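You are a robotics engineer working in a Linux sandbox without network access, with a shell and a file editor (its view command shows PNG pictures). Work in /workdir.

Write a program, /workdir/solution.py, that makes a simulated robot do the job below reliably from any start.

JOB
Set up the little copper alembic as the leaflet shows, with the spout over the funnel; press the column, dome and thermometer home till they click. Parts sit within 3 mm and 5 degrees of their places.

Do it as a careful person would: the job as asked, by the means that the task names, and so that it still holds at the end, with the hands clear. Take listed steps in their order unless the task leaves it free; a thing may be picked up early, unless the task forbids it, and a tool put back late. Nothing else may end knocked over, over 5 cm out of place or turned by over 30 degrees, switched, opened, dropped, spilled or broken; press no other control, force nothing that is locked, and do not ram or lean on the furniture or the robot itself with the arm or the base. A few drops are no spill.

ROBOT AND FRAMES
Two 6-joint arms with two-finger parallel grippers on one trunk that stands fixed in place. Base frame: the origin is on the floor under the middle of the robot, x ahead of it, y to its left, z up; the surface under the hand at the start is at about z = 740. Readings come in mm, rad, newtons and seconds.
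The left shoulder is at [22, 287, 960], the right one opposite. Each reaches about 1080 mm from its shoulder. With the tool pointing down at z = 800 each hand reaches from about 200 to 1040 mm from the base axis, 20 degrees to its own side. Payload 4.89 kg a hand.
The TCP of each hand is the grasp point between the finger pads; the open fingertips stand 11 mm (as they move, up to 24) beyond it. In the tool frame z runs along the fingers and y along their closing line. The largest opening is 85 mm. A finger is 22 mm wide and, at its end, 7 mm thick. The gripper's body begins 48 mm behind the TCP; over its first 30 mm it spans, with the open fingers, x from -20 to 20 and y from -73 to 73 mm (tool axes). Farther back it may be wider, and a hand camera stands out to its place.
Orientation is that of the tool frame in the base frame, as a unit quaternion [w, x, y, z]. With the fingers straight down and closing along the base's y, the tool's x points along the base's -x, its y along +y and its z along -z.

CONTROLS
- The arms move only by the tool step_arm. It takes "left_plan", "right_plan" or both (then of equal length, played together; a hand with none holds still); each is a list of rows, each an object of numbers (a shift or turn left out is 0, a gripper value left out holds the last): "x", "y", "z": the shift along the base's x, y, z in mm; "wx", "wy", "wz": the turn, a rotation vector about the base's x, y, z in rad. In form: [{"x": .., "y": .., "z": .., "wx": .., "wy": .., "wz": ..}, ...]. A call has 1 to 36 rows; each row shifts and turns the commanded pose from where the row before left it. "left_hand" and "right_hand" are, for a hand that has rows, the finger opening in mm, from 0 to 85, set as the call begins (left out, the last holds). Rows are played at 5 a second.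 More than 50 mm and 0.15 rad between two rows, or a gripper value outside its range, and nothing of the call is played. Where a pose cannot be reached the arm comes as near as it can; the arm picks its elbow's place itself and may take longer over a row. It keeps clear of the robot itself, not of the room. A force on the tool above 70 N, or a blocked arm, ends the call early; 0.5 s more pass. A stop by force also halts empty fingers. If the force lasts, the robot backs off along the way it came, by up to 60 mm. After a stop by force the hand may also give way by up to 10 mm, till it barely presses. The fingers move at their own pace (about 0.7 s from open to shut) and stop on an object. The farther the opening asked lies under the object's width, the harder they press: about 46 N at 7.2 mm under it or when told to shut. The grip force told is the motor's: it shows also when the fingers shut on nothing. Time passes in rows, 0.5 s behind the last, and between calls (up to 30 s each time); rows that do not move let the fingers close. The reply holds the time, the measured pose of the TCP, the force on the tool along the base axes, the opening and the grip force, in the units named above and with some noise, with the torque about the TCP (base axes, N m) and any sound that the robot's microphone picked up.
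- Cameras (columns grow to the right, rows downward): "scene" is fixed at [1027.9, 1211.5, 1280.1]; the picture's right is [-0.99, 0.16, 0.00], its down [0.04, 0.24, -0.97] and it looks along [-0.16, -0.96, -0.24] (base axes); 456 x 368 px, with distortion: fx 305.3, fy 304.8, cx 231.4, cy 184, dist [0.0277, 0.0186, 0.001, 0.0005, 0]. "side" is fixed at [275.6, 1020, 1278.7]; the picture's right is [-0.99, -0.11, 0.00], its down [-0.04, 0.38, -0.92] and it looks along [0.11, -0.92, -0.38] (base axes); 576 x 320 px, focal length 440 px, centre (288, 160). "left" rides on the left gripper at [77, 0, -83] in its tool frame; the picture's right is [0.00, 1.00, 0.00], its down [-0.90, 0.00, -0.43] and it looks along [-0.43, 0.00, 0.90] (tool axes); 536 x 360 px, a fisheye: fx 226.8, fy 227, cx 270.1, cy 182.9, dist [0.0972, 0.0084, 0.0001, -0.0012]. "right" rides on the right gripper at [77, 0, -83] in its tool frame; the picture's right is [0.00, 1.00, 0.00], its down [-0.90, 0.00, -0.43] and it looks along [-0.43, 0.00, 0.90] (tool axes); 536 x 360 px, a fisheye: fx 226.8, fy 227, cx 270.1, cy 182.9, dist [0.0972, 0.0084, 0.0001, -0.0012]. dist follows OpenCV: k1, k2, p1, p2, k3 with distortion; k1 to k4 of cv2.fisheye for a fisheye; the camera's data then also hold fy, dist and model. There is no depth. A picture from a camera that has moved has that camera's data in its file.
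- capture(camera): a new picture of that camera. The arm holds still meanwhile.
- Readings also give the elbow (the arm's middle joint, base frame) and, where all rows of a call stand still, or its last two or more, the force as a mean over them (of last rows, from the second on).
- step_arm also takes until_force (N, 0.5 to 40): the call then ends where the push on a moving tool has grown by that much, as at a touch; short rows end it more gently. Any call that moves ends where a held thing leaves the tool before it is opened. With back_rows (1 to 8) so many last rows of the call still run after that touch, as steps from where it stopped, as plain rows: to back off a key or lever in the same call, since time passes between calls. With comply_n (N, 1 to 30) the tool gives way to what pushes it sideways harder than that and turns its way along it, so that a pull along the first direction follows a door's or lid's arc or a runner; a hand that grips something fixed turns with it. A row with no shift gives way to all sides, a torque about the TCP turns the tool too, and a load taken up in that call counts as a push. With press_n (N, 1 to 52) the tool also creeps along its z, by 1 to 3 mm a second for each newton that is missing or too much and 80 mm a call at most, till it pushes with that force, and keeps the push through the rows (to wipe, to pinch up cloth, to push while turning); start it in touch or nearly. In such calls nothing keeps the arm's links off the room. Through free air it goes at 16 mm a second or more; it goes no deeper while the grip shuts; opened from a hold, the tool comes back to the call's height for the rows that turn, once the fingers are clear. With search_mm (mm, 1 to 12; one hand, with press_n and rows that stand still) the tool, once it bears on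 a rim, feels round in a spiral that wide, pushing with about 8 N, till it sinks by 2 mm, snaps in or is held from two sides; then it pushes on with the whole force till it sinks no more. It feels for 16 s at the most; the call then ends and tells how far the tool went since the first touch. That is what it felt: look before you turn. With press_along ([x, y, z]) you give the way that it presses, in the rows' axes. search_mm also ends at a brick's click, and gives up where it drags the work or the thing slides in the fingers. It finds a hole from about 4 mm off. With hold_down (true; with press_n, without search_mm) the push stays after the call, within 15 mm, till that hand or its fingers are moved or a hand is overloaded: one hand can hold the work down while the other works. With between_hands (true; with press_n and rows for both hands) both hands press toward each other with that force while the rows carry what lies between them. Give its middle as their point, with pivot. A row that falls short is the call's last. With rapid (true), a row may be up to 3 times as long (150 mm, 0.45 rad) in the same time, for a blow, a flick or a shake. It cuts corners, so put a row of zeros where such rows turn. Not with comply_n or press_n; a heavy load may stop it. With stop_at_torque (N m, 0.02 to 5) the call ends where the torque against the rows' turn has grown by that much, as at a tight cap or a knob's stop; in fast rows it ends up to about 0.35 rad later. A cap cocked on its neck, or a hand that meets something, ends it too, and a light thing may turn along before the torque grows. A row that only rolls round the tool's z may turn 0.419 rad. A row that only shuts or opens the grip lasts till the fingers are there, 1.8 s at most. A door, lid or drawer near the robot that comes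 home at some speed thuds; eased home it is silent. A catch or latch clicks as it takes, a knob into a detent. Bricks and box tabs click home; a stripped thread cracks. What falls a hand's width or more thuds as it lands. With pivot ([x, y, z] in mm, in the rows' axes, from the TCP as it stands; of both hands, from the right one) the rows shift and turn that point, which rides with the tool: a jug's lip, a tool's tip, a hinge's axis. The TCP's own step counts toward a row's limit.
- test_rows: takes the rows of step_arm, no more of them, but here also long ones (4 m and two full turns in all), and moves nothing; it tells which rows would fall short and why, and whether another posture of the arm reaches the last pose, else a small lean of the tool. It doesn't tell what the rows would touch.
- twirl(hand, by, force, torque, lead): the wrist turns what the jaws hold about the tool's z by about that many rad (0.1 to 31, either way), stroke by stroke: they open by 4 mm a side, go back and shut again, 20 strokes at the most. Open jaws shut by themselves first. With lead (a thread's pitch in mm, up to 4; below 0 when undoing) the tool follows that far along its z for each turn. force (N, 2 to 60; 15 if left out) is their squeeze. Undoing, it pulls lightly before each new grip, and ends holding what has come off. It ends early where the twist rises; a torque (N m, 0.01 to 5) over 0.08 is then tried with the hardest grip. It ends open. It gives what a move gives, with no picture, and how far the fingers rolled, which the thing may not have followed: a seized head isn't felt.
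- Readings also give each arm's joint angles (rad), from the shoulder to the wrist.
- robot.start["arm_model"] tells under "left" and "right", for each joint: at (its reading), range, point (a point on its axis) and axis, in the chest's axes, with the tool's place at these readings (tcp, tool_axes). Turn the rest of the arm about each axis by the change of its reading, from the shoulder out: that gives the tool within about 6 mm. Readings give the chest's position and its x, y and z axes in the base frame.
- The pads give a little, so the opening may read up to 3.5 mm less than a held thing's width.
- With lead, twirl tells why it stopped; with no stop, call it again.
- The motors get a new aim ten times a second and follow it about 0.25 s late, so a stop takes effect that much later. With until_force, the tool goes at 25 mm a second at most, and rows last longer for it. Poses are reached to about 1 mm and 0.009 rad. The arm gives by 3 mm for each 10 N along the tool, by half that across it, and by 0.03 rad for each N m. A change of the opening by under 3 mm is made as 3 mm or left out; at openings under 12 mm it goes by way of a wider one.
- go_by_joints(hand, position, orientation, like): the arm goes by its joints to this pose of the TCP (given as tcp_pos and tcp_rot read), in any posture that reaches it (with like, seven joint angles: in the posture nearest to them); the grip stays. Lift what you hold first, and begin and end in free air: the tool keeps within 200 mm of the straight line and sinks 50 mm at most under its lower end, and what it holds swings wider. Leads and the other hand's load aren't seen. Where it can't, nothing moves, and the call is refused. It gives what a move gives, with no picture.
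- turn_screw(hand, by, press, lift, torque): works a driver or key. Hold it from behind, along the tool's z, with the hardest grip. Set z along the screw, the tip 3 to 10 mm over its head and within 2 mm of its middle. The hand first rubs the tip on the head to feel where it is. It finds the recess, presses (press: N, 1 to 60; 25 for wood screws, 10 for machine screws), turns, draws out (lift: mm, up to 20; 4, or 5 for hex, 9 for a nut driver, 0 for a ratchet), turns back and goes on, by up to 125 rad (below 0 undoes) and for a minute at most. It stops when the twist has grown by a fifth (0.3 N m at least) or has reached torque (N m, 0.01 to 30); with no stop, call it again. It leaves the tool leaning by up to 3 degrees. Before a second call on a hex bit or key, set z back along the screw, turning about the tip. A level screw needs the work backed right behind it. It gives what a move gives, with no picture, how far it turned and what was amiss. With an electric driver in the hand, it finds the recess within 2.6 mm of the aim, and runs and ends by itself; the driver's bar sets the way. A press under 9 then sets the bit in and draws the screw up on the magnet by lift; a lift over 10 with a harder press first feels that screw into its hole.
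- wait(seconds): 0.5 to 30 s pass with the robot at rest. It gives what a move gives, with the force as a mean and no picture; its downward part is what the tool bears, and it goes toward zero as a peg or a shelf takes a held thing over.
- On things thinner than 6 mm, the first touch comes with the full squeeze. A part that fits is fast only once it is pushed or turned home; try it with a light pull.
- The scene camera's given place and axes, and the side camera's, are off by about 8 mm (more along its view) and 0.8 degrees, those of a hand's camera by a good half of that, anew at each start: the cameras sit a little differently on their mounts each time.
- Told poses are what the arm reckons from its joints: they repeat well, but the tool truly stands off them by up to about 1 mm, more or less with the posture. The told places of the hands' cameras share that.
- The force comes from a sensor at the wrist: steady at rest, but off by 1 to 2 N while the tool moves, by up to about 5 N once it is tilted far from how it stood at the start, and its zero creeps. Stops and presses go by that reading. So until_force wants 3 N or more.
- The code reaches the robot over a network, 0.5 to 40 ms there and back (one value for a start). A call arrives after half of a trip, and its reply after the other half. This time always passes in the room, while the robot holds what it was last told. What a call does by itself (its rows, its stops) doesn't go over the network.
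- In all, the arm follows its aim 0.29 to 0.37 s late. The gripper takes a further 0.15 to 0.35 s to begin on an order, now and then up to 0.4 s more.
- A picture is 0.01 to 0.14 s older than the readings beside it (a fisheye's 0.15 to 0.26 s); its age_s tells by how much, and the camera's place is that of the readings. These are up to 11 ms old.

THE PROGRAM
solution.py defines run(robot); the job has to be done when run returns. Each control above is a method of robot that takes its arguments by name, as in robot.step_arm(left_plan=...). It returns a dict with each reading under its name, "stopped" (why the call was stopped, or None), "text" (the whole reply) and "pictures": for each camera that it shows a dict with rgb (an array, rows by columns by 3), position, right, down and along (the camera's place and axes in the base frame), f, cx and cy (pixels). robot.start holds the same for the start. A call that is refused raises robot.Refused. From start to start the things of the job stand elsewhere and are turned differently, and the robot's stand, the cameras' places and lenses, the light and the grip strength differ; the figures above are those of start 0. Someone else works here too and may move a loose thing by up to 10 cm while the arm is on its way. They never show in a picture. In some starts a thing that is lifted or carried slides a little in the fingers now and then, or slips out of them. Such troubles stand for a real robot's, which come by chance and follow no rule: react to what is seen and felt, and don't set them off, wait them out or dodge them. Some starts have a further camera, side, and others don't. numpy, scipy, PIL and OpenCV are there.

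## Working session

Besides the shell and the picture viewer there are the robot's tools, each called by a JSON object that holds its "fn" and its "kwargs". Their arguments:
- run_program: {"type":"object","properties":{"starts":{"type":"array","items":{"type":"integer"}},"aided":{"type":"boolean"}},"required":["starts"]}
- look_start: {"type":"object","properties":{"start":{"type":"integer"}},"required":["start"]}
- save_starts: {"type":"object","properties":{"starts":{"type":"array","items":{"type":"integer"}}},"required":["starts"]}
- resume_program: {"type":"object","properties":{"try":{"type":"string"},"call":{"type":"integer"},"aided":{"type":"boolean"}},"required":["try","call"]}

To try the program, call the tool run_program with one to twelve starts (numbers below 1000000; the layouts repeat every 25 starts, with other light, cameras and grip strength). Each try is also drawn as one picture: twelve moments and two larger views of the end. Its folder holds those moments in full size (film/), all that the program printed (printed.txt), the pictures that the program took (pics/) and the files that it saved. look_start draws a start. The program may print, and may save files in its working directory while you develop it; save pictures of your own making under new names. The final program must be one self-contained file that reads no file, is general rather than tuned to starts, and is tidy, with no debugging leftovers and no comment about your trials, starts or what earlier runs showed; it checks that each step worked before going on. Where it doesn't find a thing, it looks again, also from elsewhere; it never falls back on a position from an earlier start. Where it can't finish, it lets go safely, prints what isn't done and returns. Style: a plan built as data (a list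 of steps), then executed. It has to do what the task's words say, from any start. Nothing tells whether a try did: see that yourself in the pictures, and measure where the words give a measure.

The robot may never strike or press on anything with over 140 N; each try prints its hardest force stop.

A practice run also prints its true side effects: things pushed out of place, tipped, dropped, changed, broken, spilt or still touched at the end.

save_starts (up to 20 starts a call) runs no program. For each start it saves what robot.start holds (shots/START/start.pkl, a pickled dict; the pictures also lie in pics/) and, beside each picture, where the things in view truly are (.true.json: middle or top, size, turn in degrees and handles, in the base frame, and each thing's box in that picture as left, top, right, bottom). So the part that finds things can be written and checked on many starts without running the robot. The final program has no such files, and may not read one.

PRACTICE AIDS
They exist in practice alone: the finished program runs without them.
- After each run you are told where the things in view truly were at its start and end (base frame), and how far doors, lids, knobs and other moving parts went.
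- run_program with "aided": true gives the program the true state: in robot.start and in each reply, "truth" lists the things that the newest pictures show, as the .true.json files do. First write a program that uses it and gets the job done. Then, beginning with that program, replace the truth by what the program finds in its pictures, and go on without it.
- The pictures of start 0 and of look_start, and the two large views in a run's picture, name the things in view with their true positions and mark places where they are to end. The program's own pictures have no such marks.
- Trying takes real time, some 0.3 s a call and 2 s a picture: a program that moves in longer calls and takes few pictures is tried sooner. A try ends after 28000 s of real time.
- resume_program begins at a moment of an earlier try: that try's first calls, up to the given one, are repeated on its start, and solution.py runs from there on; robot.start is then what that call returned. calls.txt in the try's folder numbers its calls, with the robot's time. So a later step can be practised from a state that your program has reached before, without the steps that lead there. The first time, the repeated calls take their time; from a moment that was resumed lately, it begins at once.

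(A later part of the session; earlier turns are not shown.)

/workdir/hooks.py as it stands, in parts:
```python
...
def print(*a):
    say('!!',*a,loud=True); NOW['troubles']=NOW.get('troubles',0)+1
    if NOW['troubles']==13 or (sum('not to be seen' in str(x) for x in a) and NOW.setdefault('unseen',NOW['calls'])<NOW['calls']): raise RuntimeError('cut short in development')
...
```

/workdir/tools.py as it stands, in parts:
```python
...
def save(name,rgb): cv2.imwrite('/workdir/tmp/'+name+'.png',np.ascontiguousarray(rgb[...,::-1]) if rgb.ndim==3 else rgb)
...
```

View /workdir/tmp/ends_two.png

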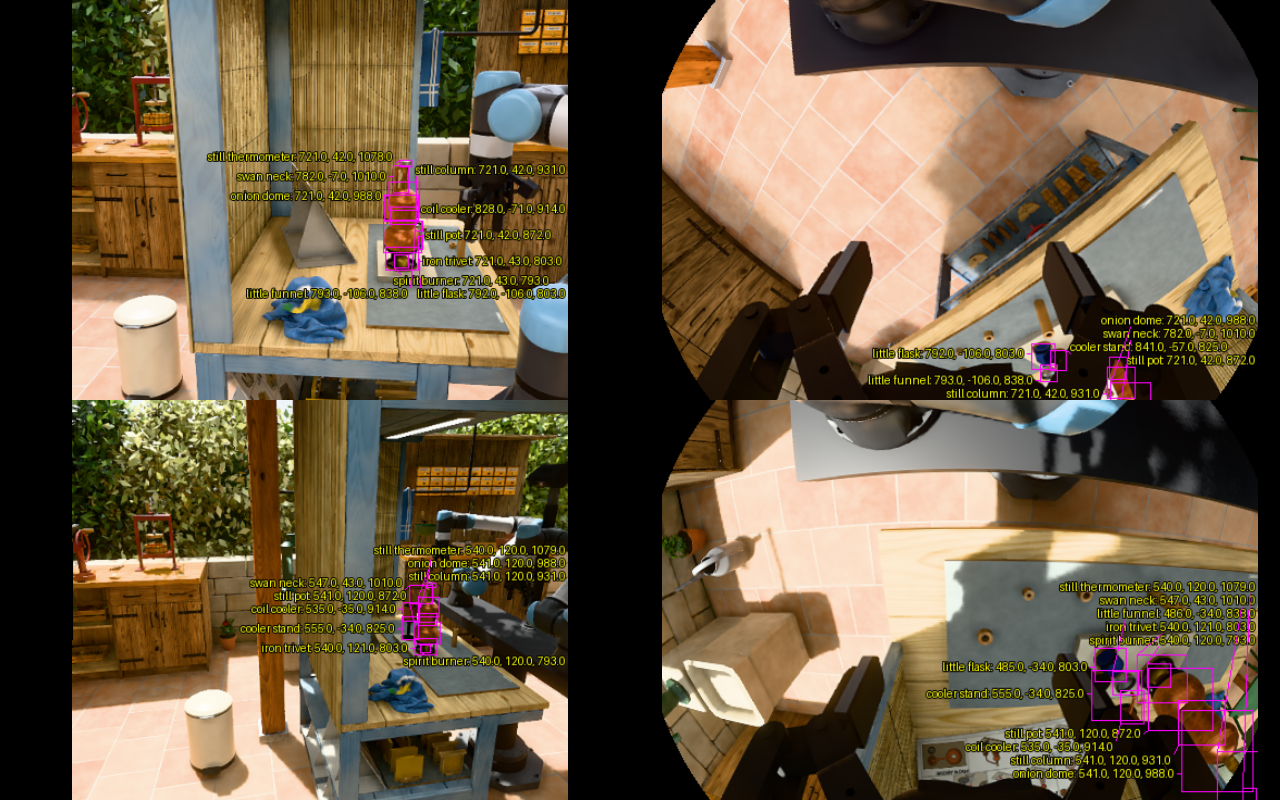

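View /workdir/tmp/slip400.png

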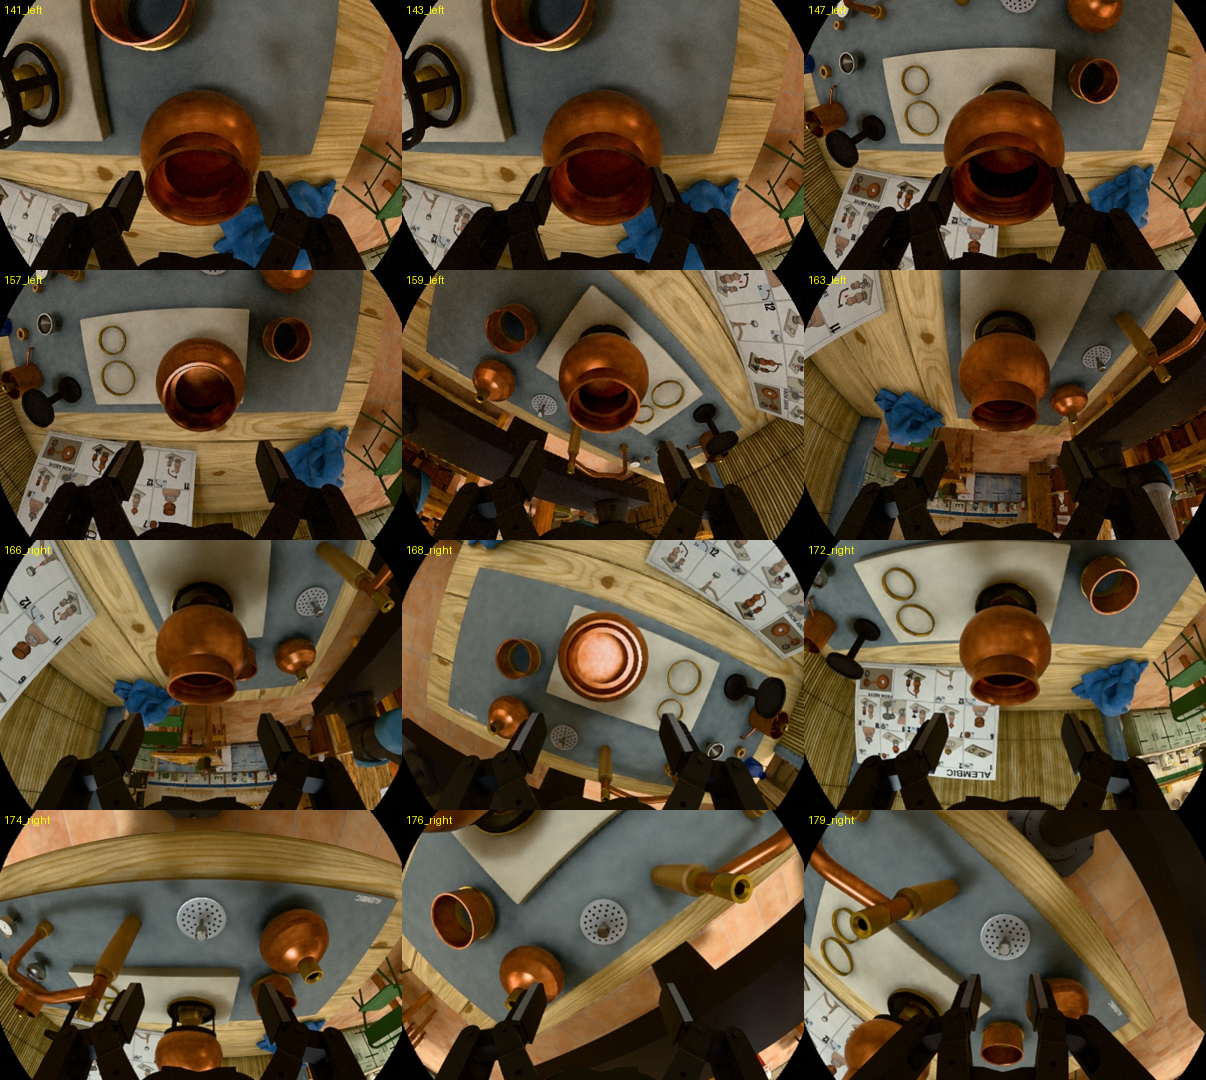

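```bash
cd /workdir; python3 - <<'E'
from PIL import Image, ImageDraw
import glob,os
names=[os.path.basename(f)[:-4] for f in sorted(glob.glob('runs/023_start400/pics/*.png')) if 182<=int(os.path.basename(f)[:3])<=236]
print(names)
W,H=320,215
n=len(names); rows=(n+3)//4
sheet=Image.new('RGB',(W*4,H*rows))
for i,n in enumerate(names):
    im=Image.open(f'runs/023_start400/pics/{n}.png').convert('RGB').resize((W,H))
    ImageDraw.Draw(im).text((4,4),n,fill=(255,255,0))
    sheet.paste(im,((i%4)*W,(i//4)*H))
sheet.save('tmp/slip400.png')
E
```

```text
['182_right', '184_right', '193_left', '196_left', '200_left', '203_left', '205_left', '209_right', '211_right', '214_right', '216_right', '219_right', '221_right', '224_right', '226_right', '230_right']
```

View /workdir/tmp/slip400.png

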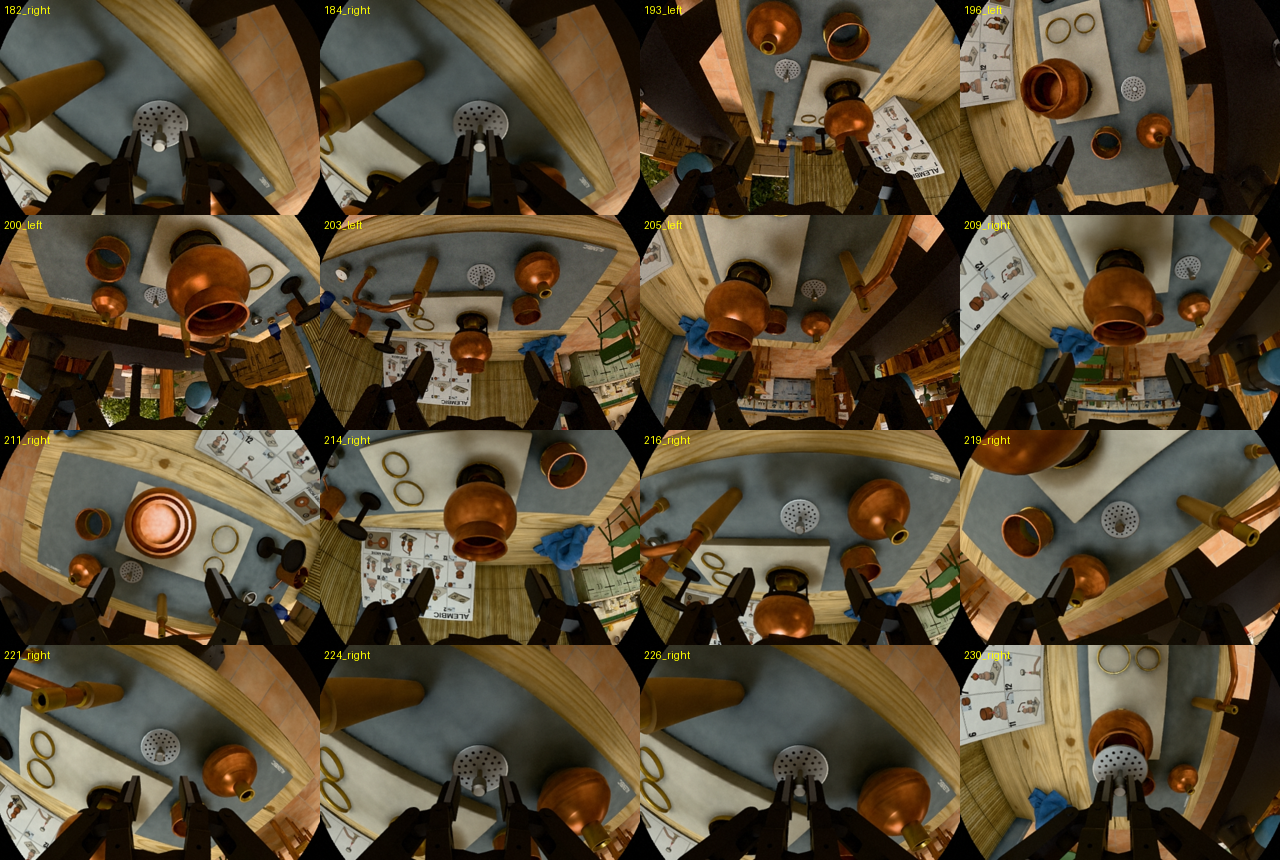

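```bash
cd /workdir; md5sum solution.py runs/023_start406/solution.py; python3 -m py_compile solution.py && echo compiles; grep -n -E "open\(|pickle|truth|imwrite|np\.load|np\.save|debug|TODO" solution.py; grep -n -E "^(import|from) " solution.py; grep -n -A22 "^PLAN\|^STEPS" solution.py | head -40
```

```text
6ed93a23028e360fb2066f5b4b06fd3a  solution.py
6ed93a23028e360fb2066f5b4b06fd3a  runs/023_start406/solution.py
compiles
2:import itertools
3:import re
4:from dataclasses import dataclass, replace
5:from functools import cache, cached_property, partial
7:import cv2
8:import numpy as np
9:from numpy.lib.stride_tricks import sliding_window_view
10:from scipy.sparse.csgraph import shortest_path
11:from scipy.spatial import cKDTree
12:from scipy.spatial.transform import Rotation
393:PLAN = [
394-    Step(BURNER, (15, 70, 0), 7),
395-    Step(TRIVET, (15, 70, 0), 7, over=BURNER),
396-    Step(POT, (15, 70, 55), 7, on=TRIVET, play=2),
397-    Step(SIEVE, (15, 70, 123), 22, on=POT, play=1, tolerance=1.5),
398-    Step(COLUMN, (15, 70, 133), 12, on=POT, over=SIEVE, play=0.5, click=True),
399-    Step(DOME, (15, 70, 173), 12, on=COLUMN, play=0.5, click=True),
400-    Step(FLASK, (-40, -85, 0), 7),
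401-    Step(STAND, (30, -85, 0), 7),
402-    Step(FUNNEL, (-40, -85, 48), 14, on=FLASK, play=0.3),
403-    Step(COOLER, (30, -85, 100), 6, on=STAND, over=FUNNEL, play=1, heading=180),
404-    Step(NECK, (15, 70, 245), 15, on=DOME, over=COOLER, play=1.5, tolerance=1.8, heading=-84.5),
405-    Step(THERMOMETER, (15, 70, 292), 15, on=NECK, click=True, flat_top=True),
406-]
407-STEP_OF = {step.part: step for step in PLAN}
408-
409-# The workplace, in the frame of the slab's top: x away from the robot, y to its left.
410-SLAB = Block((-85, -150, -22), (85, 150, 0))
411-BOARD = Block((-225, -400, -32), (115, 400, -22))
412-TABLE = Block((-270, -520, -200), (545, 520, -32))
413-SCREENS = [Block((-68, -700, -200), (700, -490, 1200)), Block((530, -700, -200), (700, 560, 1200)),
414-           Block((-100, -700, 850), (700, 560, 1200))]
415-TOWEL_RAIL = [Block((-495, -540, 678), (700, -516, 702)), Block((-495, -540, 678), (-460, -516, 1300)),
```

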